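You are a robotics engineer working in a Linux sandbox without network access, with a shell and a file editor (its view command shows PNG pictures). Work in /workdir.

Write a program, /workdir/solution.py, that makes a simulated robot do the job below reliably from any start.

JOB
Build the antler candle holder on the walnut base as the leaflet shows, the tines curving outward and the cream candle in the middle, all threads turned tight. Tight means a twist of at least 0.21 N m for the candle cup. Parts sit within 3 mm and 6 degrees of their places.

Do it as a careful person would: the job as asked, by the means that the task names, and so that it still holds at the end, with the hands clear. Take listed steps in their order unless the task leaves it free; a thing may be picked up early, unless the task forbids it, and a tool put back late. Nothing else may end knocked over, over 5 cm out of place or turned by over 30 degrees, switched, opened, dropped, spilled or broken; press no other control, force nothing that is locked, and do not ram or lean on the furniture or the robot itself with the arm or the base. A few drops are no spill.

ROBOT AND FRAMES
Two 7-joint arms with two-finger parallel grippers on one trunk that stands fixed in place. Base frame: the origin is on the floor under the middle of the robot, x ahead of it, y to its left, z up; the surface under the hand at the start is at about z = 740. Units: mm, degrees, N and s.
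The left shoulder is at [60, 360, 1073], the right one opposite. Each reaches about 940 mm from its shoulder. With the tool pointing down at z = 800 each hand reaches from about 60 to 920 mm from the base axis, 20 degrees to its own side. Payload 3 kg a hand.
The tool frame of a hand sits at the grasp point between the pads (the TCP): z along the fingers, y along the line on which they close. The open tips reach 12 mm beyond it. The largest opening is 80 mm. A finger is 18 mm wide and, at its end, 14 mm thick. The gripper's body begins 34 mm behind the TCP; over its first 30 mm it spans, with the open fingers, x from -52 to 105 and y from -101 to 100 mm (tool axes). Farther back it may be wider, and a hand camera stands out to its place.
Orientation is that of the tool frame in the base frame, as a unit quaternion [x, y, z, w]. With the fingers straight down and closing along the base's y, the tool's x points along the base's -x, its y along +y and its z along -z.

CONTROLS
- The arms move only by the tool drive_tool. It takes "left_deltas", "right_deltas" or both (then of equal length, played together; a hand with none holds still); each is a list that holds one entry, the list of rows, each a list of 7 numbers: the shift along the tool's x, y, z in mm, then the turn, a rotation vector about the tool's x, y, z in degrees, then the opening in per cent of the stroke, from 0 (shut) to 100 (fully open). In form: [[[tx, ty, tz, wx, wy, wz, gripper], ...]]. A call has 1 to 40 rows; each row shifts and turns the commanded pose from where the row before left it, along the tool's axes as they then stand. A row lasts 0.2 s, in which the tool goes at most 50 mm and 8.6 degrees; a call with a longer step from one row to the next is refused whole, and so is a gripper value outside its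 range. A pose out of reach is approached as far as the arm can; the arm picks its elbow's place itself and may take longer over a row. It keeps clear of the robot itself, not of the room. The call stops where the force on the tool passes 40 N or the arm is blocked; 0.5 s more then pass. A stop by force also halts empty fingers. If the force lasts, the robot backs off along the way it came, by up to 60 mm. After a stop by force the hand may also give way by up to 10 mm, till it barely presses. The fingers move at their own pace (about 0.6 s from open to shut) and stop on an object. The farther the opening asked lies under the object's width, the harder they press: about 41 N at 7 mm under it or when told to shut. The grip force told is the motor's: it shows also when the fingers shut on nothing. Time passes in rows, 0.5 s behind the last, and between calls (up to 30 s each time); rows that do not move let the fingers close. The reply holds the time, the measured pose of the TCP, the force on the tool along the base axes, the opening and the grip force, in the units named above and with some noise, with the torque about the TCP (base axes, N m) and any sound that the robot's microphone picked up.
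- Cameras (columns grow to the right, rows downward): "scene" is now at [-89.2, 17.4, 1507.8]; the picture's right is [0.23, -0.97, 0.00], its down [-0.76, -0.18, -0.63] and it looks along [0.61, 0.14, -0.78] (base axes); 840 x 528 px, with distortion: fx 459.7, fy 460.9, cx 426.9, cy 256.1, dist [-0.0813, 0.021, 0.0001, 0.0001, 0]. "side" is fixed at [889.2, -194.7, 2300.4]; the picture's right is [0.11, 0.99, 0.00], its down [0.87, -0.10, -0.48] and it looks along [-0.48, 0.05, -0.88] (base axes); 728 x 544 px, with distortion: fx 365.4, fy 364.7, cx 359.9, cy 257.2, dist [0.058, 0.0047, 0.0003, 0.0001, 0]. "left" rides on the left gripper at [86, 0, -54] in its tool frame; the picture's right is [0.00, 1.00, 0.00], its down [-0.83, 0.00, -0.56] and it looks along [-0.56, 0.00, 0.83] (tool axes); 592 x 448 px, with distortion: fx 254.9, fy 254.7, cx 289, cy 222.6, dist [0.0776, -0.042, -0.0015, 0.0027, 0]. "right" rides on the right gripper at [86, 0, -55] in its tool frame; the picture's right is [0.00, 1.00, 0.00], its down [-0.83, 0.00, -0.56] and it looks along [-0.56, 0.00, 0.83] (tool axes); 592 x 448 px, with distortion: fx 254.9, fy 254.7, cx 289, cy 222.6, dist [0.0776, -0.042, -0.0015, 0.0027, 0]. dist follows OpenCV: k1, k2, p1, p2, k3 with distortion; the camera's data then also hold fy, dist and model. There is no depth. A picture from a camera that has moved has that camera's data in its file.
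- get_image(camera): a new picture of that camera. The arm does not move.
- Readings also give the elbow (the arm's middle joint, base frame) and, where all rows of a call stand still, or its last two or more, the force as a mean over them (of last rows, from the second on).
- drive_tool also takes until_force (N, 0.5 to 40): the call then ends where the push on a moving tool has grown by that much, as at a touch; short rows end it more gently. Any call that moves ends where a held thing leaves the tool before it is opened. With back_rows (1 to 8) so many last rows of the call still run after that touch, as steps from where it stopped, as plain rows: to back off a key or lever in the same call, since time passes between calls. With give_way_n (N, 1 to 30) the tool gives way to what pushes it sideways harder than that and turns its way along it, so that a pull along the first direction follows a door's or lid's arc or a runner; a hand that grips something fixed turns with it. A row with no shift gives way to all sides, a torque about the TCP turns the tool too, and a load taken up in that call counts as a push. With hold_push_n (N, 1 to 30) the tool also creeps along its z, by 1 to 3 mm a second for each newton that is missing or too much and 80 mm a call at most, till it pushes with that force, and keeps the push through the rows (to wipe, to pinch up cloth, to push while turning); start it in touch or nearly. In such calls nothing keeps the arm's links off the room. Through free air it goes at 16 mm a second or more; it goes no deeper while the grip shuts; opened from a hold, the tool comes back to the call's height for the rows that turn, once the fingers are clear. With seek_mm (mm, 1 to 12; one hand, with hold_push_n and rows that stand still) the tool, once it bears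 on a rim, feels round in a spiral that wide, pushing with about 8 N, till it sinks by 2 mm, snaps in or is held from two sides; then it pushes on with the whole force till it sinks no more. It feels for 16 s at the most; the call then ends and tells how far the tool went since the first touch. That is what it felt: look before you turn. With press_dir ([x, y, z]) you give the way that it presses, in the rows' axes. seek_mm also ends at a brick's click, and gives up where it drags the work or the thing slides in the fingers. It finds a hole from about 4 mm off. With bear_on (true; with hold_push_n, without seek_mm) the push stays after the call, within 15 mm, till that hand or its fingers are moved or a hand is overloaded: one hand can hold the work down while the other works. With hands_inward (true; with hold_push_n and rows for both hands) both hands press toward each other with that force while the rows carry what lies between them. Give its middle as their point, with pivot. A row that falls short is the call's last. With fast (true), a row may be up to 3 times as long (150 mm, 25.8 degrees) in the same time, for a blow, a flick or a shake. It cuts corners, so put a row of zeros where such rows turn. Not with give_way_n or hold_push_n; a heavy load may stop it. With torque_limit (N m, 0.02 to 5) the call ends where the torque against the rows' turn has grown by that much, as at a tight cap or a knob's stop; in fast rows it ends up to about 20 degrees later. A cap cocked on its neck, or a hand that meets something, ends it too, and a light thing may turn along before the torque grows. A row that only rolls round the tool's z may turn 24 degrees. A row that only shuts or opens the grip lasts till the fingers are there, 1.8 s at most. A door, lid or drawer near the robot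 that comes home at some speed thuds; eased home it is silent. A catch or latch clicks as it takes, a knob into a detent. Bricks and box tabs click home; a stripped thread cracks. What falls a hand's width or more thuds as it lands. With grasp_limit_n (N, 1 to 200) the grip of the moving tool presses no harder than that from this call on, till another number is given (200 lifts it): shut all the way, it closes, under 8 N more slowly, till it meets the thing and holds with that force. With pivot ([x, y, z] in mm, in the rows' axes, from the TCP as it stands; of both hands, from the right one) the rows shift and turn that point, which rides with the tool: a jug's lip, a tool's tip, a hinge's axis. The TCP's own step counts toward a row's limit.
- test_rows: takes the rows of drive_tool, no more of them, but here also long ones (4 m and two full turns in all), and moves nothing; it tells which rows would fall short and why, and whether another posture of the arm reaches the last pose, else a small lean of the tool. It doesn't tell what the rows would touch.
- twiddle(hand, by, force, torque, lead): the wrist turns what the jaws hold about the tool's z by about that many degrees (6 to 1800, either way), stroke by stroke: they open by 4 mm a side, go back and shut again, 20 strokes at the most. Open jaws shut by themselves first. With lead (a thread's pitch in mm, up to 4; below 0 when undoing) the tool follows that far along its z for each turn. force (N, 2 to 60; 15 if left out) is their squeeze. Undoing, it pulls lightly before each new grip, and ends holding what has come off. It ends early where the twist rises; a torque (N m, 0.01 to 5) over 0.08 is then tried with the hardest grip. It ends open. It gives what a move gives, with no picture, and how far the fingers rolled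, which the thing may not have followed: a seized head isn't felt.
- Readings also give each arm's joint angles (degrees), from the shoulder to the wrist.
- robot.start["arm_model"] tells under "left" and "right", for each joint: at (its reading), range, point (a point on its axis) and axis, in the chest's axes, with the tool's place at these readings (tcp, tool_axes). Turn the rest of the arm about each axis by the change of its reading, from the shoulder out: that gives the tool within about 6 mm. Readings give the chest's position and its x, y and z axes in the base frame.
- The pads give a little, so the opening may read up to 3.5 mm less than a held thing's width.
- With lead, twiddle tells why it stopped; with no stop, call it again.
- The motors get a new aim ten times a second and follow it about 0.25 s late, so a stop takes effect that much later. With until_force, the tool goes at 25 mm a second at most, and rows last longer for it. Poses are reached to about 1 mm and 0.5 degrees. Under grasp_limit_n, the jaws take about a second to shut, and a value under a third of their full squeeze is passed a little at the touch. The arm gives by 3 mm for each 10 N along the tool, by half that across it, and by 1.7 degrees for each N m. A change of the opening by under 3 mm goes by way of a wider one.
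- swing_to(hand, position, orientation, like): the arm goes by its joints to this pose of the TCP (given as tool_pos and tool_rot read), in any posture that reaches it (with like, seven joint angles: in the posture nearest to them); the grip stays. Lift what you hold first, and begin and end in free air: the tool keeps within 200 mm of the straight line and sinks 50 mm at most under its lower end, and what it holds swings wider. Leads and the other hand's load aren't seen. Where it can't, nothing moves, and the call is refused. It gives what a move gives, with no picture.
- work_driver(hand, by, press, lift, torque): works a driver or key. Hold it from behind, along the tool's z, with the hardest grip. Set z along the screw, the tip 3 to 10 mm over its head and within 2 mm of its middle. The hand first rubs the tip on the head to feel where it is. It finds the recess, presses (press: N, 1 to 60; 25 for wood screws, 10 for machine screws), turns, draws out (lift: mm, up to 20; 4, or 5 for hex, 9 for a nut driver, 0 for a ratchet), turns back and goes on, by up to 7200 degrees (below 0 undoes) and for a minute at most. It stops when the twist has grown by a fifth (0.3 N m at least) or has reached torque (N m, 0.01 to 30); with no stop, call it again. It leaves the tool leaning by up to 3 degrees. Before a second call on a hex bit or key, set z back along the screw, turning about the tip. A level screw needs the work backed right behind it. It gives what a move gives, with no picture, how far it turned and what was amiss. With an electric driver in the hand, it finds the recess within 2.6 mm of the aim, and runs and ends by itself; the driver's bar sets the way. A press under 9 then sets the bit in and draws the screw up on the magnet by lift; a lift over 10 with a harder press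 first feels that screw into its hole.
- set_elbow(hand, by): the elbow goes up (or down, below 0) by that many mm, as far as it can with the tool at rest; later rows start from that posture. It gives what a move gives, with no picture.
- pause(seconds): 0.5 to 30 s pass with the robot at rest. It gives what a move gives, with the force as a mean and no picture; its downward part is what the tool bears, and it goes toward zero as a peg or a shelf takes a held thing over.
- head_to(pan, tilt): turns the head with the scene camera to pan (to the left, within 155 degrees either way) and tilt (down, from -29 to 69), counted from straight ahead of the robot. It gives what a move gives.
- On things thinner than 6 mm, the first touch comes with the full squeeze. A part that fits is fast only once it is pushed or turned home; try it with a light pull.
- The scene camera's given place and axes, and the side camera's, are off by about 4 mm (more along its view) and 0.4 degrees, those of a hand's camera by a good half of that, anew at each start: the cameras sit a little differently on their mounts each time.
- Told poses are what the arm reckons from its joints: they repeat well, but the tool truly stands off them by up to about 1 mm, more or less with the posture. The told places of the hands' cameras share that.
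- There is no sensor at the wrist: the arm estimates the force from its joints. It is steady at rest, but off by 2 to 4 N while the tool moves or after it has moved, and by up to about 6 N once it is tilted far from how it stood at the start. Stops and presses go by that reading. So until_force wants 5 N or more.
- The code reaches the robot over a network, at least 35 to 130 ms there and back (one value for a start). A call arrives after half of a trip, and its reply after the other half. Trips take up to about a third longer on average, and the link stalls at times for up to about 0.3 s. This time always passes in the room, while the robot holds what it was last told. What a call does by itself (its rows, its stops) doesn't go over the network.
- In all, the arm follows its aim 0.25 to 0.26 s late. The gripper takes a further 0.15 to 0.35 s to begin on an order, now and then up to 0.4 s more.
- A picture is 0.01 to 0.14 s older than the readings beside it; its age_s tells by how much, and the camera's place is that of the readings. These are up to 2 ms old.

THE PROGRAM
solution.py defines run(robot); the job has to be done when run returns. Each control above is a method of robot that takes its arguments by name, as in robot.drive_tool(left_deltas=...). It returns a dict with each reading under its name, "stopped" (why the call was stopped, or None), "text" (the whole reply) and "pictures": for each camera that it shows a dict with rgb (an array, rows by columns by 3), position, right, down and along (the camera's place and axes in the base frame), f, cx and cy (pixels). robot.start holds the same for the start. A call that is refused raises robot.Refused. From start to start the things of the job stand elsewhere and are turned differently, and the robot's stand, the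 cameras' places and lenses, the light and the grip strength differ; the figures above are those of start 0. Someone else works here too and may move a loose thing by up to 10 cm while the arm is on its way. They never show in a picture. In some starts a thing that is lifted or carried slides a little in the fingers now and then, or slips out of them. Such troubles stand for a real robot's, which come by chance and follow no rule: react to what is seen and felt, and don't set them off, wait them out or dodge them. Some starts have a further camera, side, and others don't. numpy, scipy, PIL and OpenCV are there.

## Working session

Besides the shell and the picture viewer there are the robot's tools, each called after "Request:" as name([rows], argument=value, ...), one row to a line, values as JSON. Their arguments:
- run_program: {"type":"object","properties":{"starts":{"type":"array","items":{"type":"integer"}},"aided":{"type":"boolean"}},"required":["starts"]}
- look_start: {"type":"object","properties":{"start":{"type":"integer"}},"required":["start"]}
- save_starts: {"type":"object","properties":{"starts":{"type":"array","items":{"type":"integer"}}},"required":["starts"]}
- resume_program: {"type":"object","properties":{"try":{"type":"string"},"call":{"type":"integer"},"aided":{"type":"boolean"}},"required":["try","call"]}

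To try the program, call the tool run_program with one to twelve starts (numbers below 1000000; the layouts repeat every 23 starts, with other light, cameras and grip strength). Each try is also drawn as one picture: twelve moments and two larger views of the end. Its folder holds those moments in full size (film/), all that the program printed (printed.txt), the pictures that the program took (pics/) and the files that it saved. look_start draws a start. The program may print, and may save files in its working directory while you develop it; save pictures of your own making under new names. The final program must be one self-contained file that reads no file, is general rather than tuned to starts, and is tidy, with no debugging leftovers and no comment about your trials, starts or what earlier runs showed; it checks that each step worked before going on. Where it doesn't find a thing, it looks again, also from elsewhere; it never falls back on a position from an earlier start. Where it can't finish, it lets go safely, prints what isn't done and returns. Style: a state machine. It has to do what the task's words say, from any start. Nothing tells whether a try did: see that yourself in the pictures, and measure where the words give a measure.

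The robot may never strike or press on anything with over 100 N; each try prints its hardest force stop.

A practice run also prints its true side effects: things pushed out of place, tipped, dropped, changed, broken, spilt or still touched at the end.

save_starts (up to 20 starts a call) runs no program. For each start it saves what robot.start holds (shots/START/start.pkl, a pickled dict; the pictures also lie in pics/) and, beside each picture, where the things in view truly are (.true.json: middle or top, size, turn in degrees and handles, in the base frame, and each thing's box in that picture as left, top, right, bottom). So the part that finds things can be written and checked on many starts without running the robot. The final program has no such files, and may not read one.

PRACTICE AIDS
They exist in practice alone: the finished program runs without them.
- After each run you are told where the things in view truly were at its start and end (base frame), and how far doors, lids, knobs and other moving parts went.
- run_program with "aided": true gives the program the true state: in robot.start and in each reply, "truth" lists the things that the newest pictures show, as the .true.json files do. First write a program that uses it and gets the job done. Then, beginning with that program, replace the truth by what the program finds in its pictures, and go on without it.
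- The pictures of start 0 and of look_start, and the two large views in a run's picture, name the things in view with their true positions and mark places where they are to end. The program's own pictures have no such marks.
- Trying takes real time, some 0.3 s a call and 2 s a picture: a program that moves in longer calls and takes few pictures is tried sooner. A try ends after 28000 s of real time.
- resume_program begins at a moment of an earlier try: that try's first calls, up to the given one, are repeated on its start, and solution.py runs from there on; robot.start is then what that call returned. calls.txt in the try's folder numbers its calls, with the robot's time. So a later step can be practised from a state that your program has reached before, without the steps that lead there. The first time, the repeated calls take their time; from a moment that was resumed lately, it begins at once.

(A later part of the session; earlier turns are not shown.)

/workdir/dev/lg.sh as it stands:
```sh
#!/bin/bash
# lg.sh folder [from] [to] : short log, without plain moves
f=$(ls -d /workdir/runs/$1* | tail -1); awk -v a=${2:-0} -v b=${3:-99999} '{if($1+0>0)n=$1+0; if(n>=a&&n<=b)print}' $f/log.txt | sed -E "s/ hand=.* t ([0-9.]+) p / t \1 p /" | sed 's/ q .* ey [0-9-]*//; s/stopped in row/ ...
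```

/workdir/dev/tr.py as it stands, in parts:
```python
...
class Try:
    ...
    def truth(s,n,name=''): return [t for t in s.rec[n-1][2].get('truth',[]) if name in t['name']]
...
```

```bash
cd /workdir/dev; cat > u2.py <<'E'
from tr import *
for f in sorted(glob.glob('/workdir/runs/025_*')):
    T=Try(os.path.basename(f));last={}
    seq={}
    for n in sorted(T.pics):
        for t in T.truth(n):
            if any(k in t['name'] for k in('candle','cup','sleeve','pan','crown')):
                k=(tuple(int(v) for v in t['centre']),t.get('tilt',0));L=seq.setdefault(t['name'],[])
                if not L or norm(np.subtract(L[-1][1][0],k[0]))>6 or abs(L[-1][1][1]-k[1])>10: L.append((n,k))
    print('##',os.path.basename(f))
    for name,L in seq.items():
        if any(k[1]>10 for n,k in L) and ('candle' in name and 'cup' not in name): print('  ',name,' > '.join('%d:%s t%d'%(n,k[0],k[1]) for n,k in L))
E
python u2.py; ./lg.sh 025_start33 | tail -12
```

```text
## 025_start23
   candle 1:(669, 370, 783) t0 > 1:(599, 370, 783) t0 > 1:(923, 381, 778) t0 > 3:(669, 370, 783) t0 > 3:(599, 370, 783) t0 > 3:(923, 381, 778) t0 > 4:(669, 370, 783) t0 > 4:(599, 370, 783) t0 > 4:(923, 381, 778) t0 > 6:(669, 370, 783) t0 > 6:(599, 370, 783) t0 > 6:(923, 381, 778) t0 > 7:(669, 370, 783) t0 > 7:(599, 370, 783) t0 > 7:(923, 381, 778) t0 > 9:(669, 370, 783) t0 > 9:(599, 370, 783) t0 > 9:(923, 381, 778) t0 > 10:(669, 370, 783) t0 > 10:(599, 370, 783) t0 > 10:(923, 381, 778) t0 > 12:(669, 370, 783) t0 > 12:(599, 370, 783) t0 > 12:(923, 381, 778) t0 > 13:(669, 370, 783) t0 > 13:(599, 370, 783) t0 > 13:(923, 381, 778) t0 > 15:(669, 370, 783) t0 > 15:(599, 370, 783) t0 > 15:(923, 381, 778) t0 > 20:(669, 370, 783) t0 > 20:(599, 370, 783) t0 > 20:(923, 381, 778) t0 > 36:(669, 370, 783)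 t0 > 36:(599, 370, 783) t0 > 36:(923, 381, 778) t0 > 37:(669, 370, 783) t0 > 37:(599, 370, 783) t0 > 37:(923, 381, 778) t0 > 39:(669, 370, 783) t0 > 39:(599, 370, 783) t0 > 39:(923, 381, 778) t0 > 40:(669, 370, 783) t0 > 40:(599, 370, 783) t0 > 40:(923, 381, 778) t0 > 42:(669, 370, 783) t0 > 42:(599, 370, 783) t0 > 42:(923, 381, 778) t0 > 43:(669, 370, 783) t0 > 43:(599, 370, 783) t0 > 43:(923, 381, 778) t0 > 45:(669, 370, 783) t0 > 45:(599, 370, 783) t0 > 45:(923, 381, 778) t0 > 46:(669, 370, 783) t0 > 46:(599, 370, 783) t0 > 46:(923, 381, 778) t0 > 48:(669, 370, 783) t0 > 48:(599, 370, 783) t0 > 48:(923, 381, 778) t0 > 52:(669, 370, 783) t0 > 52:(599, 370, 783) t0 > 52:(923, 381, 778) t0 > 60:(669, 370, 783) t0 > 60:(599, 370, 783) t0 > 60:(923, 381, 778) t0 > 83:(669, 370, 783) t0 > 83:(599, 370, 783) t0 > 83:(923, 381, 778) t0 > 84:(669, 370, 783) t0 > 84:(599, 370, 783) t0 > 84:(923, 381, 778) t0 > 86:(669, 370, 783) t0 > 86:(599, 370, 783) t0 > 86:(923, 381, 778) t0 > 87:(669, 370, 783) t0 > 87:(599, 370, 783) t0 > 87:(923, 381, 778) t0 > 89:(669, 370, 783) t0 > 89:(599, 370, 783) t0 > 89:(923, 381, 778) t0 > 90:(669, 370, 783) t0 > 90:(599, 370, 783) t0 > 90:(923, 381, 778) t0 > 92:(669, 370, 783) t0 > 92:(599, 370, 783) t0 > 92:(923, 381, 778) t0 > 93:(669, 370, 783) t0 > 93:(599, 370, 783) t0 > 93:(923, 381, 778) t0 > 95:(669, 370, 783) t0 > 95:(599, 370, 783) t0 > 95:(923, 381, 778) t0 > 99:(669, 370, 783) t0 > 99:(599, 370, 783) t0 > 99:(923, 381, 778) t0 > 113:(669, 370, 783) t0 > 113:(599, 370, 783) t0 > 113:(923, 381, 778) t0 > 117:(669, 370, 783) t0 > 117:(599, 370, 783) t0 > 117:(923, 381, 778) t0 > 118:(669, 370, 783) t0 > 118:(599, 370, 783) t0 > 118:(923, 381, 778) t0 > 120:(669, 370, 783) t0 > 120:(599, 370, 783) t0 > 120:(923, 381, 778) t0 > 121:(669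, 370, 783) t0 > 121:(599, 370, 783) t0 > 121:(923, 381, 778) t0 > 123:(669, 370, 783) t0 > 123:(599, 370, 783) t0 > 123:(923, 381, 778) t0 > 124:(669, 370, 783) t0 > 124:(599, 370, 783) t0 > 124:(923, 381, 778) t0 > 126:(669, 370, 783) t0 > 126:(599, 370, 783) t0 > 126:(923, 381, 778) t0 > 127:(669, 370, 783) t0 > 127:(599, 370, 783) t0 > 127:(923, 381, 778) t0 > 129:(669, 370, 783) t0 > 129:(599, 370, 783) t0 > 129:(923, 381, 778) t0 > 133:(669, 370, 783) t0 > 133:(599, 370, 783) t0 > 133:(923, 381, 778) t0 > 144:(669, 370, 783) t0 > 144:(599, 370, 783) t0 > 144:(923, 381, 778) t0 > 147:(669, 370, 783) t0 > 147:(599, 370, 783) t0 > 147:(923, 381, 778) t0 > 157:(669, 370, 783) t0 > 157:(599, 370, 783) t0 > 157:(923, 381, 778) t0 > 158:(669, 370, 783) t0 > 158:(599, 370, 783) t0 > 158:(923, 381, 778) t0 > 160:(669, 370, 783) t0 > 160:(599, 370, 783) t0 > 160:(923, 381, 778) t0 > 161:(669, 370, 783) t0 > 161:(599, 370, 783) t0 > 161:(923, 381, 778) t0 > 163:(669, 370, 783) t0 > 163:(599, 370, 783) t0 > 163:(923, 381, 778) t0 > 164:(669, 370, 783) t0 > 164:(599, 370, 783) t0 > 164:(923, 381, 778) t0 > 166:(669, 370, 783) t0 > 166:(599, 370, 783) t0 > 166:(923, 381, 778) t0 > 167:(669, 370, 783) t0 > 167:(599, 370, 783) t0 > 167:(923, 381, 778) t0 > 169:(669, 370, 783) t0 > 169:(599, 370, 783) t0 > 169:(923, 381, 778) t0 > 173:(669, 370, 783) t0 > 173:(599, 370, 783) t0 > 173:(923, 381, 778) t0 > 180:(669, 370, 783) t0 > 180:(599, 370, 783) t0 > 180:(923, 381, 778) t0 > 187:(669, 370, 783) t0 > 187:(599, 370, 783) t0 > 187:(923, 381, 778) t0 > 191:(669, 370, 783) t0 > 191:(599, 370, 783) t0 > 191:(923, 381, 778) t0 > 203:(669, 370, 783) t0 > 203:(599, 370, 783) t0 > 203:(923, 381, 778) t0 > 204:(669, 370, 783) t0 > 204:(599, 370, 783) t0 > 204:(923, 381, 778) t0 > 206:(669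, 370, 783) t0 > 206:(599, 370, 783) t0 > 206:(923, 381, 778) t0 > 207:(669, 370, 783) t0 > 207:(599, 370, 783) t0 > 207:(923, 381, 778) t0 > 209:(669, 370, 783) t0 > 209:(599, 370, 783) t0 > 209:(923, 381, 778) t0 > 210:(669, 370, 783) t0 > 210:(599, 370, 783) t0 > 210:(923, 381, 778) t0 > 212:(669, 370, 783) t0 > 212:(599, 370, 783) t0 > 212:(923, 381, 778) t0 > 213:(669, 370, 783) t0 > 213:(599, 370, 783) t0 > 213:(923, 381, 778) t0 > 215:(669, 370, 783) t0 > 215:(599, 370, 783) t0 > 215:(923, 381, 778) t0 > 219:(669, 370, 783) t0 > 219:(599, 370, 783) t0 > 219:(923, 381, 778) t0 > 226:(669, 370, 783) t0 > 226:(599, 370, 783) t0 > 226:(923, 381, 778) t0 > 233:(669, 370, 783) t0 > 233:(599, 370, 783) t0 > 233:(923, 381, 778) t0 > 236:(669, 370, 783) t0 > 236:(599, 370, 783) t0 > 236:(923, 381, 778) t0 > 248:(669, 370, 783) t0 > 248:(599, 370, 783) t0 > 248:(923, 381, 778) t0 > 249:(669, 370, 783) t0 > 249:(599, 370, 783) t0 > 249:(923, 381, 778) t0 > 251:(669, 370, 783) t0 > 251:(599, 370, 783) t0 > 251:(923, 381, 778) t0 > 252:(669, 370, 783) t0 > 252:(599, 370, 783) t0 > 252:(923, 381, 778) t0 > 254:(669, 370, 783) t0 > 254:(599, 370, 783) t0 > 254:(923, 381, 778) t0 > 255:(669, 370, 783) t0 > 255:(599, 370, 783) t0 > 255:(923, 381, 778) t0 > 257:(669, 370, 783) t0 > 257:(599, 370, 783) t0 > 257:(923, 381, 778) t0 > 258:(669, 370, 783) t0 > 258:(599, 370, 783) t0 > 258:(923, 381, 778) t0 > 260:(669, 370, 783) t0 > 260:(599, 370, 783) t0 > 260:(923, 381, 778) t0 > 264:(669, 370, 783) t0 > 264:(599, 370, 783) t0 > 264:(923, 381, 778) t0 > 272:(669, 370, 783) t0 > 272:(599, 370, 783) t0 > 272:(923, 381, 778) t0 > 317:(669, 370, 783) t0 > 317:(599, 370, 783) t0 > 317:(923, 381, 778) t0 > 321:(669, 370, 783) t0 > 321:(599, 370, 783) t0 > 321:(923, 381, 778) t0 > 334:(669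, 370, 783) t0 > 334:(599, 370, 783) t0 > 334:(923, 381, 778) t0 > 335:(669, 370, 783) t0 > 335:(599, 370, 783) t0 > 335:(923, 381, 778) t0 > 337:(669, 370, 783) t0 > 337:(599, 370, 783) t0 > 337:(923, 381, 778) t0 > 338:(669, 370, 783) t0 > 338:(599, 370, 783) t0 > 338:(923, 381, 778) t0 > 340:(669, 370, 783) t0 > 340:(599, 370, 783) t0 > 340:(923, 381, 778) t0 > 341:(669, 370, 783) t0 > 341:(599, 370, 783) t0 > 341:(923, 381, 778) t0 > 343:(669, 370, 783) t0 > 343:(599, 370, 783) t0 > 343:(923, 381, 778) t0 > 344:(669, 370, 783) t0 > 344:(599, 370, 783) t0 > 344:(923, 381, 778) t0 > 346:(669, 370, 783) t0 > 346:(599, 370, 783) t0 > 346:(923, 381, 778) t0 > 350:(669, 370, 783) t0 > 350:(599, 370, 783) t0 > 350:(923, 381, 778) t0 > 358:(669, 370, 783) t0 > 358:(599, 370, 783) t0 > 358:(923, 381, 778) t0 > 360:(669, 370, 783) t0 > 360:(599, 370, 783) t0 > 360:(923, 381, 778) t0 > 371:(669, 370, 783) t0 > 371:(599, 370, 783) t0 > 371:(923, 381, 778) t0 > 378:(669, 370, 783) t0 > 378:(599, 370, 783) t0 > 378:(923, 381, 778) t0 > 383:(669, 370, 783) t0 > 383:(599, 370, 783) t0 > 383:(923, 381, 778) t0 > 396:(697, 280, 751) t90 > 396:(599, 370, 783) t0 > 396:(923, 381, 778) t0 > 397:(697, 280, 751) t90 > 397:(599, 370, 783) t0 > 397:(923, 381, 778) t0 > 399:(697, 280, 751) t90 > 399:(599, 370, 783) t0 > 399:(923, 381, 778) t0 > 400:(697, 280, 751) t90 > 400:(599, 370, 783) t0 > 400:(923, 381, 778) t0 > 402:(697, 280, 751) t90 > 402:(599, 370, 783) t0 > 402:(923, 381, 778) t0 > 403:(697, 280, 751) t90 > 403:(599, 370, 783) t0 > 403:(923, 381, 778) t0 > 405:(697, 280, 751) t90 > 405:(599, 370, 783) t0 > 405:(923, 381, 778) t0 > 406:(697, 280, 751) t90 > 406:(599, 370, 783) t0 > 406:(923, 381, 778) t0 > 408:(697, 280, 751) t90 > 408:(599, 370, 783) t0 > 408:(923, 381, 778) t0 >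 412:(697, 280, 751) t90 > 412:(599, 370, 783) t0 > 412:(923, 381, 778) t0 > 426:(460, -43, 778) t0 > 426:(599, 370, 783) t0 > 426:(923, 381, 778) t0 > 429:(460, -43, 778) t0 > 429:(599, 370, 783) t0 > 429:(923, 381, 778) t0 > 436:(626, 17, 912) t0 > 436:(599, 370, 783) t0 > 436:(923, 381, 778) t0 > 444:(625, 17, 870) t0 > 444:(599, 370, 783) t0 > 444:(923, 381, 778) t0
## 025_start24
## 025_start26
   candle 1:(616, 334, 783) t0 > 1:(546, 334, 783) t0 > 1:(741, 277, 778) t0 > 3:(616, 334, 783) t0 > 3:(546, 334, 783) t0 > 3:(741, 277, 778) t0 > 4:(616, 334, 783) t0 > 4:(546, 334, 783) t0 > 4:(741, 277, 778) t0 > 6:(616, 334, 783) t0 > 6:(546, 334, 783) t0 > 6:(741, 277, 778) t0 > 7:(616, 334, 783) t0 > 7:(546, 334, 783) t0 > 7:(741, 277, 778) t0 > 9:(616, 334, 783) t0 > 9:(546, 334, 783) t0 > 9:(741, 277, 778) t0 > 10:(616, 334, 783) t0 > 10:(546, 334, 783) t0 > 10:(741, 277, 778) t0 > 12:(616, 334, 783) t0 > 12:(546, 334, 783) t0 > 12:(741, 277, 778) t0 > 13:(616, 334, 783) t0 > 13:(546, 334, 783) t0 > 13:(741, 277, 778) t0 > 15:(616, 334, 783) t0 > 15:(546, 334, 783) t0 > 15:(741, 277, 778) t0 > 19:(616, 334, 783) t0 > 19:(546, 334, 783) t0 > 19:(741, 277, 778) t0 > 31:(616, 334, 783) t0 > 31:(546, 334, 783) t0 > 31:(741, 277, 778) t0 > 32:(616, 334, 783) t0 > 32:(546, 334, 783) t0 > 32:(741, 277, 778) t0 > 34:(616, 334, 783) t0 > 34:(546, 334, 783) t0 > 34:(741, 277, 778) t0 > 35:(616, 334, 783) t0 > 35:(546, 334, 783) t0 > 35:(741, 277, 778) t0 > 37:(616, 334, 783) t0 > 37:(546, 334, 783) t0 > 37:(741, 277, 778) t0 > 38:(616, 334, 783) t0 > 38:(546, 334, 783) t0 > 38:(741, 277, 778) t0 > 40:(616, 334, 783) t0 > 40:(546, 334, 783) t0 > 40:(741, 277, 778) t0 > 41:(616, 334, 783) t0 > 41:(546, 334, 783) t0 > 41:(741, 277, 778) t0 > 43:(616, 334, 783) t0 > 43:(546, 334,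 783) t0 > 43:(741, 277, 778) t0 > 47:(616, 334, 783) t0 > 47:(546, 334, 783) t0 > 47:(741, 277, 778) t0 > 54:(616, 334, 783) t0 > 54:(546, 334, 783) t0 > 54:(741, 277, 778) t0 > 67:(616, 334, 783) t0 > 67:(546, 334, 783) t0 > 67:(741, 277, 778) t0 > 71:(616, 334, 783) t0 > 71:(546, 334, 783) t0 > 71:(741, 277, 778) t0 > 83:(616, 334, 783) t0 > 83:(546, 334, 783) t0 > 83:(741, 277, 778) t0 > 84:(616, 334, 783) t0 > 84:(546, 334, 783) t0 > 84:(741, 277, 778) t0 > 86:(616, 334, 783) t0 > 86:(546, 334, 783) t0 > 86:(741, 277, 778) t0 > 87:(616, 334, 783) t0 > 87:(546, 334, 783) t0 > 87:(741, 277, 778) t0 > 89:(616, 334, 783) t0 > 89:(546, 334, 783) t0 > 89:(741, 277, 778) t0 > 90:(616, 334, 783) t0 > 90:(546, 334, 783) t0 > 90:(741, 277, 778) t0 > 92:(616, 334, 783) t0 > 92:(546, 334, 783) t0 > 92:(741, 277, 778) t0 > 93:(616, 334, 783) t0 > 93:(546, 334, 783) t0 > 93:(741, 277, 778) t0 > 95:(616, 334, 783) t0 > 95:(546, 334, 783) t0 > 95:(741, 277, 778) t0 > 99:(616, 334, 783) t0 > 99:(546, 334, 783) t0 > 99:(741, 277, 778) t0 > 110:(616, 334, 783) t0 > 110:(546, 334, 783) t0 > 110:(741, 277, 778) t0 > 113:(616, 334, 783) t0 > 113:(546, 334, 783) t0 > 113:(741, 277, 778) t0 > 124:(616, 334, 783) t0 > 124:(546, 334, 783) t0 > 124:(741, 277, 778) t0 > 127:(616, 334, 783) t0 > 127:(546, 334, 783) t0 > 127:(741, 277, 778) t0 > 139:(616, 334, 783) t0 > 139:(546, 334, 783) t0 > 139:(741, 277, 778) t0 > 142:(616, 334, 783) t0 > 142:(546, 334, 783) t0 > 142:(741, 277, 778) t0 > 149:(616, 334, 783) t0 > 149:(546, 334, 783) t0 > 149:(741, 277, 778) t0 > 157:(616, 334, 783) t0 > 157:(546, 334, 783) t0 > 157:(741, 277, 778) t0 > 161:(616, 334, 783) t0 > 161:(546, 334, 783) t0 > 161:(741, 277, 778) t0 > 173:(616, 334, 783) t0 > 173:(546, 334, 783) t0 > 173:(741, 277, 778) t0 > 174:(616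, 334, 783) t0 > 174:(546, 334, 783) t0 > 174:(741, 277, 778) t0 > 176:(616, 334, 783) t0 > 176:(546, 334, 783) t0 > 176:(741, 277, 778) t0 > 177:(616, 334, 783) t0 > 177:(546, 334, 783) t0 > 177:(741, 277, 778) t0 > 179:(616, 334, 783) t0 > 179:(546, 334, 783) t0 > 179:(741, 277, 778) t0 > 180:(616, 334, 783) t0 > 180:(546, 334, 783) t0 > 180:(741, 277, 778) t0 > 182:(616, 334, 783) t0 > 182:(546, 334, 783) t0 > 182:(741, 277, 778) t0 > 183:(616, 334, 783) t0 > 183:(546, 334, 783) t0 > 183:(741, 277, 778) t0 > 185:(616, 334, 783) t0 > 185:(546, 334, 783) t0 > 185:(741, 277, 778) t0 > 189:(616, 334, 783) t0 > 189:(546, 334, 783) t0 > 189:(741, 277, 778) t0 > 196:(616, 334, 783) t0 > 196:(546, 334, 783) t0 > 196:(741, 277, 778) t0 > 208:(616, 334, 783) t0 > 208:(546, 334, 783) t0 > 208:(741, 277, 778) t0 > 211:(616, 334, 783) t0 > 211:(546, 334, 783) t0 > 211:(741, 277, 778) t0 > 223:(616, 334, 783) t0 > 223:(546, 334, 783) t0 > 223:(741, 277, 778) t0 > 224:(616, 334, 783) t0 > 224:(546, 334, 783) t0 > 224:(741, 277, 778) t0 > 226:(616, 334, 783) t0 > 226:(546, 334, 783) t0 > 226:(741, 277, 778) t0 > 227:(616, 334, 783) t0 > 227:(546, 334, 783) t0 > 227:(741, 277, 778) t0 > 229:(616, 334, 783) t0 > 229:(546, 334, 783) t0 > 229:(741, 277, 778) t0 > 230:(616, 334, 783) t0 > 230:(546, 334, 783) t0 > 230:(741, 277, 778) t0 > 232:(616, 334, 783) t0 > 232:(546, 334, 783) t0 > 232:(741, 277, 778) t0 > 233:(616, 334, 783) t0 > 233:(546, 334, 783) t0 > 233:(741, 277, 778) t0 > 235:(616, 334, 783) t0 > 235:(546, 334, 783) t0 > 235:(741, 277, 778) t0 > 239:(616, 334, 783) t0 > 239:(546, 334, 783) t0 > 239:(741, 277, 778) t0 > 252:(616, 334, 783) t0 > 252:(546, 334, 783) t0 > 252:(741, 277, 778) t0 > 255:(616, 334, 783) t0 > 255:(546, 334, 783) t0 > 255:(741, 277, 778) t0 > 266:(616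, 334, 783) t0 > 266:(546, 334, 783) t0 > 266:(741, 277, 778) t0 > 269:(616, 334, 783) t0 > 269:(546, 334, 783) t0 > 269:(741, 277, 778) t0 > 276:(616, 334, 783) t0 > 276:(546, 334, 783) t0 > 276:(741, 277, 778) t0 > 317:(616, 334, 783) t0 > 317:(546, 334, 783) t0 > 317:(741, 277, 778) t0 > 321:(616, 334, 783) t0 > 321:(546, 334, 783) t0 > 321:(741, 277, 778) t0 > 333:(616, 334, 783) t0 > 333:(546, 334, 783) t0 > 333:(741, 277, 778) t0 > 334:(616, 334, 783) t0 > 334:(546, 334, 783) t0 > 334:(741, 277, 778) t0 > 336:(616, 334, 783) t0 > 336:(546, 334, 783) t0 > 336:(741, 277, 778) t0 > 337:(616, 334, 783) t0 > 337:(546, 334, 783) t0 > 337:(741, 277, 778) t0 > 339:(616, 334, 783) t0 > 339:(546, 334, 783) t0 > 339:(741, 277, 778) t0 > 340:(616, 334, 783) t0 > 340:(546, 334, 783) t0 > 340:(741, 277, 778) t0 > 342:(616, 334, 783) t0 > 342:(546, 334, 783) t0 > 342:(741, 277, 778) t0 > 343:(616, 334, 783) t0 > 343:(546, 334, 783) t0 > 343:(741, 277, 778) t0 > 345:(616, 334, 783) t0 > 345:(546, 334, 783) t0 > 345:(741, 277, 778) t0 > 349:(616, 334, 783) t0 > 349:(546, 334, 783) t0 > 349:(741, 277, 778) t0 > 362:(616, 334, 783) t0 > 362:(546, 334, 783) t0 > 362:(741, 277, 778) t0 > 366:(616, 334, 783) t0 > 366:(546, 334, 783) t0 > 366:(741, 277, 778) t0 > 373:(616, 334, 783) t0 > 373:(546, 334, 783) t0 > 373:(741, 277, 778) t0 > 375:(616, 334, 783) t0 > 375:(546, 334, 783) t0 > 375:(741, 277, 778) t0 > 386:(616, 334, 783) t0 > 386:(546, 334, 783) t0 > 386:(741, 277, 778) t0 > 404:(616, 334, 783) t0 > 404:(546, 334, 783) t0 > 404:(741, 277, 778) t0 > 409:(616, 334, 783) t0 > 409:(546, 334, 783) t0 > 409:(741, 277, 778) t0 > 423:(602, 281, 750) t91 > 423:(546, 334, 783) t0 > 423:(741, 277, 778) t0 > 424:(602, 281, 750) t91 > 424:(546, 334, 783) t0 > 424:(741, 277, 778) t0 > 426:(602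, 281, 750) t91 > 426:(546, 334, 783) t0 > 426:(741, 277, 778) t0 > 427:(602, 281, 750) t91 > 427:(546, 334, 783) t0 > 427:(741, 277, 778) t0 > 429:(602, 281, 750) t91 > 429:(546, 334, 783) t0 > 429:(741, 277, 778) t0 > 430:(602, 281, 750) t91 > 430:(546, 334, 783) t0 > 430:(741, 277, 778) t0 > 432:(602, 281, 750) t91 > 432:(546, 334, 783) t0 > 432:(741, 277, 778) t0 > 433:(602, 281, 750) t91 > 433:(546, 334, 783) t0 > 433:(741, 277, 778) t0 > 435:(602, 281, 750) t91 > 435:(546, 334, 783) t0 > 435:(741, 277, 778) t0 > 438:(602, 281, 750) t91 > 438:(546, 334, 783) t0 > 438:(741, 277, 778) t0 > 444:(550, 285, 750) t91 > 444:(546, 334, 783) t0 > 444:(741, 277, 778) t0 > 448:(550, 285, 750) t91 > 448:(546, 334, 783) t0 > 448:(741, 277, 778) t0 > 462:(401, 1, 778) t0 > 462:(546, 334, 783) t0 > 462:(741, 277, 778) t0 > 466:(401, 1, 778) t0 > 466:(546, 334, 783) t0 > 466:(741, 277, 778) t0 > 467:(401, 1, 778) t0 > 467:(546, 334, 783) t0 > 467:(741, 277, 778) t0 > 469:(401, 1, 778) t0 > 469:(546, 334, 783) t0 > 469:(741, 277, 778) t0 > 470:(401, 1, 778) t0 > 470:(546, 334, 783) t0 > 470:(741, 277, 778) t0 > 472:(401, 1, 778) t0 > 472:(546, 334, 783) t0 > 472:(741, 277, 778) t0 > 473:(401, 1, 778) t0 > 473:(546, 334, 783) t0 > 473:(741, 277, 778) t0 > 475:(401, 1, 778) t0 > 475:(546, 334, 783) t0 > 475:(741, 277, 778) t0 > 476:(401, 1, 778) t0 > 476:(546, 334, 783) t0 > 476:(741, 277, 778) t0 > 478:(401, 1, 778) t0 > 478:(546, 334, 783) t0 > 478:(741, 277, 778) t0 > 482:(401, 1, 778) t0 > 482:(546, 334, 783) t0 > 482:(741, 277, 778) t0 > 489:(623, 15, 912) t0 > 489:(546, 334, 783) t0 > 489:(741, 277, 778) t0 > 497:(622, 17, 870) t0 > 497:(546, 334, 783) t0 > 497:(741, 277, 778) t0
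< truncated lines 6-15 >
...(669, 370, 783) t0 > 430:(599, 370, 783) t0 > 430:(739, 370, 783) t0 > 432:(669, 370, 783) t0 > 432:(599, 370, 783) t0 > 432:(739, 370, 783) t0 > 433:(669, 370, 783) t0 > 433:(599, 370, 783) t0 > 433:(739, 370, 783) t0 > 435:(669, 370, 783) t0 > 435:(599, 370, 783) t0 > 435:(739, 370, 783) t0 > 436:(669, 370, 783) t0 > 436:(599, 370, 783) t0 > 436:(739, 370, 783) t0 > 438:(669, 370, 783) t0 > 438:(599, 370, 783) t0 > 438:(739, 370, 783) t0 > 439:(669, 370, 783) t0 > 439:(599, 370, 783) t0 > 439:(739, 370, 783) t0 > 441:(669, 370, 783) t0 > 441:(599, 370, 783) t0 > 441:(739, 370, 783) t0 > 445:(669, 370, 783) t0 > 445:(599, 370, 783) t0 > 445:(739, 370, 783) t0 > 453:(669, 370, 783) t0 > 453:(599, 370, 783) t0 > 453:(739, 370, 783) t0 > 455:(669, 370, 783) t0 > 455:(599, 370, 783) t0 > 455:(739, 370, 783) t0 > 467:(669, 370, 783) t0 > 467:(599, 370, 783) t0 > 467:(739, 370, 783) t0 > 475:(669, 370, 783) t0 > 475:(599, 370, 783) t0 > 475:(739, 370, 783) t0 > 479:(669, 370, 783) t0 > 479:(599, 370, 783) t0 > 479:(739, 370, 783) t0 > 493:(707, 143, 751) t89 > 493:(599, 370, 783) t0 > 493:(739, 370, 783) t0 > 494:(707, 143, 751) t89 > 494:(599, 370, 783) t0 > 494:(739, 370, 783) t0 > 496:(707, 143, 751) t89 > 496:(599, 370, 783) t0 > 496:(739, 370, 783) t0 > 497:(707, 143, 751) t89 > 497:(599, 370, 783) t0 > 497:(739, 370, 783) t0 > 499:(707, 143, 751) t89 > 499:(599, 370, 783) t0 > 499:(739, 370, 783) t0 > 500:(707, 143, 751) t89 > 500:(599, 370, 783) t0 > 500:(739, 370, 783) t0 > 502:(707, 143, 751) t89 > 502:(599, 370, 783) t0 > 502:(739, 370, 783) t0 > 503:(707, 143, 751) t89 > 503:(599, 370, 783) t0 > 503:(739, 370, 783) t0 > 505:(707, 143, 751) t89 > 505:(599, 370, 783) t0 > 505:(739, 370, 783) t0 > 510:(707, 143, 751) t89 > 510:(599, 370, 783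) t0 > 510:(739, 370, 783) t0 > 523:(432, -75, 751) t89 > 523:(599, 370, 783) t0 > 523:(739, 370, 783) t0 > 526:(432, -75, 751) t89 > 526:(599, 370, 783) t0 > 526:(739, 370, 783) t0 > 537:(374, -77, 751) t89 > 537:(599, 370, 783) t0 > 537:(739, 370, 783) t0 > 540:(374, -77, 751) t89 > 540:(599, 370, 783) t0 > 540:(739, 370, 783) t0 > 551:(381, -79, 778) t0 > 551:(599, 370, 783) t0 > 551:(739, 370, 783) t0 > 554:(381, -79, 778) t0 > 554:(599, 370, 783) t0 > 554:(739, 370, 783) t0 > 561:(599, -15, 912) t0 > 561:(599, 370, 783) t0 > 561:(739, 370, 783) t0 > 568:(601, -15, 870) t0 > 568:(599, 370, 783) t0 > 568:(739, 370, 783) t0
## 025_start37
   candle 1:(669, 370, 783) t0 > 1:(541, 247, 778) t0 > 1:(788, 506, 778) t0 > 3:(669, 370, 783) t0 > 3:(541, 247, 778) t0 > 3:(788, 506, 778) t0 > 4:(669, 370, 783) t0 > 4:(541, 247, 778) t0 > 4:(788, 506, 778) t0 > 6:(669, 370, 783) t0 > 6:(541, 247, 778) t0 > 6:(788, 506, 778) t0 > 7:(669, 370, 783) t0 > 7:(541, 247, 778) t0 > 7:(788, 506, 778) t0 > 9:(669, 370, 783) t0 > 9:(541, 247, 778) t0 > 9:(788, 506, 778) t0 > 10:(669, 370, 783) t0 > 10:(541, 247, 778) t0 > 10:(788, 506, 778) t0 > 12:(669, 370, 783) t0 > 12:(541, 247, 778) t0 > 12:(788, 506, 778) t0 > 13:(669, 370, 783) t0 > 13:(541, 247, 778) t0 > 13:(788, 506, 778) t0 > 15:(669, 370, 783) t0 > 15:(541, 247, 778) t0 > 15:(788, 506, 778) t0 > 20:(669, 370, 783) t0 > 20:(541, 247, 778) t0 > 20:(788, 506, 778) t0 > 33:(669, 370, 783) t0 > 33:(541, 247, 778) t0 > 33:(788, 506, 778) t0 > 34:(669, 370, 783) t0 > 34:(541, 247, 778) t0 > 34:(788, 506, 778) t0 > 36:(669, 370, 783) t0 > 36:(541, 247, 778) t0 > 36:(788, 506, 778) t0 > 37:(669, 370, 783) t0 > 37:(541, 247, 778) t0 > 37:(788, 506, 778) t0 > 39:(669, 370, 783) t0 > 39:(541, 247, 778) t0 > 39:(788, 506, 778) t0 > 40:(669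, 370, 783) t0 > 40:(541, 247, 778) t0 > 40:(788, 506, 778) t0 > 42:(669, 370, 783) t0 > 42:(541, 247, 778) t0 > 42:(788, 506, 778) t0 > 43:(669, 370, 783) t0 > 43:(541, 247, 778) t0 > 43:(788, 506, 778) t0 > 45:(669, 370, 783) t0 > 45:(541, 247, 778) t0 > 45:(788, 506, 778) t0 > 50:(669, 370, 783) t0 > 50:(541, 247, 778) t0 > 50:(788, 506, 778) t0 > 64:(669, 370, 783) t0 > 64:(541, 247, 778) t0 > 64:(788, 506, 778) t0 > 68:(669, 370, 783) t0 > 68:(541, 247, 778) t0 > 68:(788, 506, 778) t0 > 69:(669, 370, 783) t0 > 69:(541, 247, 778) t0 > 69:(788, 506, 778) t0 > 71:(669, 370, 783) t0 > 71:(541, 247, 778) t0 > 71:(788, 506, 778) t0 > 72:(669, 370, 783) t0 > 72:(541, 247, 778) t0 > 72:(788, 506, 778) t0 > 74:(669, 370, 783) t0 > 74:(541, 247, 778) t0 > 74:(788, 506, 778) t0 > 75:(669, 370, 783) t0 > 75:(541, 247, 778) t0 > 75:(788, 506, 778) t0 > 77:(669, 370, 783) t0 > 77:(541, 247, 778) t0 > 77:(788, 506, 778) t0 > 78:(669, 370, 783) t0 > 78:(541, 247, 778) t0 > 78:(788, 506, 778) t0 > 80:(669, 370, 783) t0 > 80:(541, 247, 778) t0 > 80:(788, 506, 778) t0 > 84:(669, 370, 783) t0 > 84:(541, 247, 778) t0 > 84:(788, 506, 778) t0 > 91:(669, 370, 783) t0 > 91:(541, 247, 778) t0 > 91:(788, 506, 778) t0 > 97:(669, 370, 783) t0 > 97:(541, 247, 778) t0 > 97:(788, 506, 778) t0 > 101:(669, 370, 783) t0 > 101:(541, 247, 778) t0 > 101:(788, 506, 778) t0 > 113:(669, 370, 783) t0 > 113:(541, 247, 778) t0 > 113:(788, 506, 778) t0 > 114:(669, 370, 783) t0 > 114:(541, 247, 778) t0 > 114:(788, 506, 778) t0 > 116:(669, 370, 783) t0 > 116:(541, 247, 778) t0 > 116:(788, 506, 778) t0 > 117:(669, 370, 783) t0 > 117:(541, 247, 778) t0 > 117:(788, 506, 778) t0 > 119:(669, 370, 783) t0 > 119:(541, 247, 778) t0 > 119:(788, 506, 778) t0 > 120:(669, 370, 783) t0 > 120:(541, 247, 778) t0 > 120:(788, 506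, 778) t0 > 122:(669, 370, 783) t0 > 122:(541, 247, 778) t0 > 122:(788, 506, 778) t0 > 123:(669, 370, 783) t0 > 123:(541, 247, 778) t0 > 123:(788, 506, 778) t0 > 125:(669, 370, 783) t0 > 125:(541, 247, 778) t0 > 125:(788, 506, 778) t0 > 129:(669, 370, 783) t0 > 129:(541, 247, 778) t0 > 129:(788, 506, 778) t0 > 137:(669, 370, 783) t0 > 137:(541, 247, 778) t0 > 137:(788, 506, 778) t0 > 145:(669, 370, 783) t0 > 145:(541, 247, 778) t0 > 145:(788, 506, 778) t0 > 149:(669, 370, 783) t0 > 149:(541, 247, 778) t0 > 149:(788, 506, 778) t0 > 161:(669, 370, 783) t0 > 161:(541, 247, 778) t0 > 161:(788, 506, 778) t0 > 162:(669, 370, 783) t0 > 162:(541, 247, 778) t0 > 162:(788, 506, 778) t0 > 164:(669, 370, 783) t0 > 164:(541, 247, 778) t0 > 164:(788, 506, 778) t0 > 165:(669, 370, 783) t0 > 165:(541, 247, 778) t0 > 165:(788, 506, 778) t0 > 167:(669, 370, 783) t0 > 167:(541, 247, 778) t0 > 167:(788, 506, 778) t0 > 168:(669, 370, 783) t0 > 168:(541, 247, 778) t0 > 168:(788, 506, 778) t0 > 170:(669, 370, 783) t0 > 170:(541, 247, 778) t0 > 170:(788, 506, 778) t0 > 171:(669, 370, 783) t0 > 171:(541, 247, 778) t0 > 171:(788, 506, 778) t0 > 173:(669, 370, 783) t0 > 173:(541, 247, 778) t0 > 173:(788, 506, 778) t0 > 177:(669, 370, 783) t0 > 177:(541, 247, 778) t0 > 177:(788, 506, 778) t0 > 184:(669, 370, 783) t0 > 184:(541, 247, 778) t0 > 184:(788, 506, 778) t0 > 191:(669, 370, 783) t0 > 191:(541, 247, 778) t0 > 191:(788, 506, 778) t0 > 196:(669, 370, 783) t0 > 196:(541, 247, 778) t0 > 196:(788, 506, 778) t0 > 208:(669, 370, 783) t0 > 208:(541, 247, 778) t0 > 208:(788, 506, 778) t0 > 209:(669, 370, 783) t0 > 209:(541, 247, 778) t0 > 209:(788, 506, 778) t0 > 211:(669, 370, 783) t0 > 211:(541, 247, 778) t0 > 211:(788, 506, 778) t0 > 212:(669, 370, 783) t0 > 212:(541, 247, 778) t0 > 212:(788, 506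, 778) t0 > 214:(669, 370, 783) t0 > 214:(541, 247, 778) t0 > 214:(788, 506, 778) t0 > 215:(669, 370, 783) t0 > 215:(541, 247, 778) t0 > 215:(788, 506, 778) t0 > 217:(669, 370, 783) t0 > 217:(541, 247, 778) t0 > 217:(788, 506, 778) t0 > 218:(669, 370, 783) t0 > 218:(541, 247, 778) t0 > 218:(788, 506, 778) t0 > 220:(669, 370, 783) t0 > 220:(541, 247, 778) t0 > 220:(788, 506, 778) t0 > 223:(669, 370, 783) t0 > 223:(541, 247, 778) t0 > 223:(788, 506, 778) t0 > 229:(669, 370, 783) t0 > 229:(541, 247, 778) t0 > 229:(788, 506, 778) t0 > 231:(669, 370, 783) t0 > 231:(541, 247, 778) t0 > 231:(788, 506, 778) t0 > 233:(669, 370, 783) t0 > 233:(541, 247, 778) t0 > 233:(788, 506, 778) t0 > 239:(669, 370, 783) t0 > 239:(541, 247, 778) t0 > 239:(788, 506, 778) t0 > 242:(669, 370, 783) t0 > 242:(541, 247, 778) t0 > 242:(788, 506, 778) t0 > 250:(669, 370, 783) t0 > 250:(541, 247, 778) t0 > 250:(788, 506, 778) t0 > 251:(669, 370, 783) t0 > 251:(541, 247, 778) t0 > 251:(788, 506, 778) t0 > 253:(669, 370, 783) t0 > 253:(541, 247, 778) t0 > 253:(788, 506, 778) t0 > 254:(669, 370, 783) t0 > 254:(541, 247, 778) t0 > 254:(788, 506, 778) t0 > 256:(669, 370, 783) t0 > 256:(541, 247, 778) t0 > 256:(788, 506, 778) t0 > 257:(669, 370, 783) t0 > 257:(541, 247, 778) t0 > 257:(788, 506, 778) t0 > 259:(669, 370, 783) t0 > 259:(541, 247, 778) t0 > 259:(788, 506, 778) t0 > 260:(669, 370, 783) t0 > 260:(541, 247, 778) t0 > 260:(788, 506, 778) t0 > 262:(669, 370, 783) t0 > 262:(541, 247, 778) t0 > 262:(788, 506, 778) t0 > 266:(669, 370, 783) t0 > 266:(541, 247, 778) t0 > 266:(788, 506, 778) t0 > 274:(669, 370, 783) t0 > 274:(541, 247, 778) t0 > 274:(788, 506, 778) t0 > 318:(669, 370, 783) t0 > 318:(541, 247, 778) t0 > 318:(788, 506, 778) t0 > 322:(669, 370, 783) t0 > 322:(541, 247, 778) t0 > 322:(788, 506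, 778) t0 > 335:(669, 370, 783) t0 > 335:(541, 247, 778) t0 > 335:(788, 506, 778) t0 > 336:(669, 370, 783) t0 > 336:(541, 247, 778) t0 > 336:(788, 506, 778) t0 > 338:(669, 370, 783) t0 > 338:(541, 247, 778) t0 > 338:(788, 506, 778) t0 > 339:(669, 370, 783) t0 > 339:(541, 247, 778) t0 > 339:(788, 506, 778) t0 > 341:(669, 370, 783) t0 > 341:(541, 247, 778) t0 > 341:(788, 506, 778) t0 > 342:(669, 370, 783) t0 > 342:(541, 247, 778) t0 > 342:(788, 506, 778) t0 > 344:(669, 370, 783) t0 > 344:(541, 247, 778) t0 > 344:(788, 506, 778) t0 > 345:(669, 370, 783) t0 > 345:(541, 247, 778) t0 > 345:(788, 506, 778) t0 > 347:(669, 370, 783) t0 > 347:(541, 247, 778) t0 > 347:(788, 506, 778) t0 > 351:(669, 370, 783) t0 > 351:(541, 247, 778) t0 > 351:(788, 506, 778) t0 > 359:(669, 370, 783) t0 > 359:(541, 247, 778) t0 > 359:(788, 506, 778) t0 > 361:(669, 370, 783) t0 > 361:(541, 247, 778) t0 > 361:(788, 506, 778) t0 > 373:(669, 370, 783) t0 > 373:(541, 247, 778) t0 > 373:(788, 506, 778) t0 > 380:(669, 370, 783) t0 > 380:(541, 247, 778) t0 > 380:(788, 506, 778) t0 > 384:(669, 370, 783) t0 > 384:(541, 247, 778) t0 > 384:(788, 506, 778) t0 > 399:(674, 171, 791) t90 > 399:(541, 247, 778) t0 > 399:(788, 506, 778) t0 > 400:(674, 171, 791) t90 > 400:(541, 247, 778) t0 > 400:(788, 506, 778) t0 > 402:(674, 171, 791) t90 > 402:(541, 247, 778) t0 > 402:(788, 506, 778) t0 > 403:(674, 171, 791) t90 > 403:(541, 247, 778) t0 > 403:(788, 506, 778) t0 > 405:(674, 171, 791) t90 > 405:(541, 247, 778) t0 > 405:(788, 506, 778) t0 > 406:(674, 171, 791) t90 > 406:(541, 247, 778) t0 > 406:(788, 506, 778) t0 > 408:(674, 171, 791) t90 > 408:(541, 247, 778) t0 > 408:(788, 506, 778) t0 > 409:(674, 171, 791) t90 > 409:(541, 247, 778) t0 > 409:(788, 506, 778) t0 > 411:(674, 171, 791) t90 > 411:(541, 247, 778) t0 > 411:(788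, 506, 778) t0 > 414:(674, 171, 791) t90 > 414:(541, 247, 778) t0 > 414:(788, 506, 778) t0 > 416:(674, 171, 791) t90 > 416:(541, 247, 778) t0 > 416:(788, 506, 778) t0 > 418:(674, 171, 791) t90 > 418:(541, 247, 778) t0 > 418:(788, 506, 778) t0 > 421:(674, 171, 791) t90 > 421:(541, 247, 778) t0 > 421:(788, 506, 778) t0 > 435:(402, -36, 778) t0 > 435:(541, 247, 778) t0 > 435:(788, 506, 778) t0 > 439:(402, -36, 778) t0 > 439:(541, 247, 778) t0 > 439:(788, 506, 778) t0 > 440:(402, -36, 778) t0 > 440:(541, 247, 778) t0 > 440:(788, 506, 778) t0 > 442:(402, -36, 778) t0 > 442:(541, 247, 778) t0 > 442:(788, 506, 778) t0 > 443:(402, -36, 778) t0 > 443:(541, 247, 778) t0 > 443:(788, 506, 778) t0 > 445:(402, -36, 778) t0 > 445:(541, 247, 778) t0 > 445:(788, 506, 778) t0 > 446:(402, -36, 778) t0 > 446:(541, 247, 778) t0 > 446:(788, 506, 778) t0 > 448:(402, -36, 778) t0 > 448:(541, 247, 778) t0 > 448:(788, 506, 778) t0 > 449:(402, -36, 778) t0 > 449:(541, 247, 778) t0 > 449:(788, 506, 778) t0 > 451:(402, -36, 778) t0 > 451:(541, 247, 778) t0 > 451:(788, 506, 778) t0 > 455:(402, -36, 778) t0 > 455:(541, 247, 778) t0 > 455:(788, 506, 778) t0 > 462:(647, 7, 912) t0 > 462:(541, 247, 778) t0 > 462:(788, 506, 778) t0 > 470:(650, 5, 870) t0 > 470:(541, 247, 778) t0 > 470:(788, 506, 778) t0
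## 025_start40
## 025_start43
 fit base 0.79 at [619.6 185.9 778. ] moved [-0. -0.3 -0. ] turn [-0. -0. -0.3]
== insert left 1 red candle call 561 real 2082
562 l 5 until_for=7.0 t 1068.4 p [617.5 66. 915.2] F [2 0 2] w 21.1 27
565 l 9 until_for=8.0 t 1072.1 p [616.2 66.3 904.1] F [0 0 2] w 21.1 27 STOP 6 (left hand): force changed by as much as was asked
568 l 9 until_for=8.0 t 1076.2 p [616.6 65.7 904.8] F [0 2 2] w 21.1 27 STOP 5 (left hand): force changed by as much as was asked
571 l 9 until_for=8.0 t 1081.2 p [615.5 66.5 892.2] F [0 0 3] w 21.1 27 STOP 9 (left hand): force changed by as much as was asked
== press left 1 red candle call 571 real 2107
572 l 4 until_for=18.0 t 1083.0 p [615.7 66.1 892.1] F [0 1 3] w 21.1 27 STOP 4 (left hand): force changed by as much as was asked
 fit base 0.82 at [619.3 186. 778. ] moved [-0.3 0. -0. ] turn [-0. -0. 0.1]
 best red candle #0 1.00 moved [-1.3 0.2 1.5] turn [-0. -0.1 1.2]
 seat confidence 1.00 red candle
== finish left 0 call 575 real 2116
```

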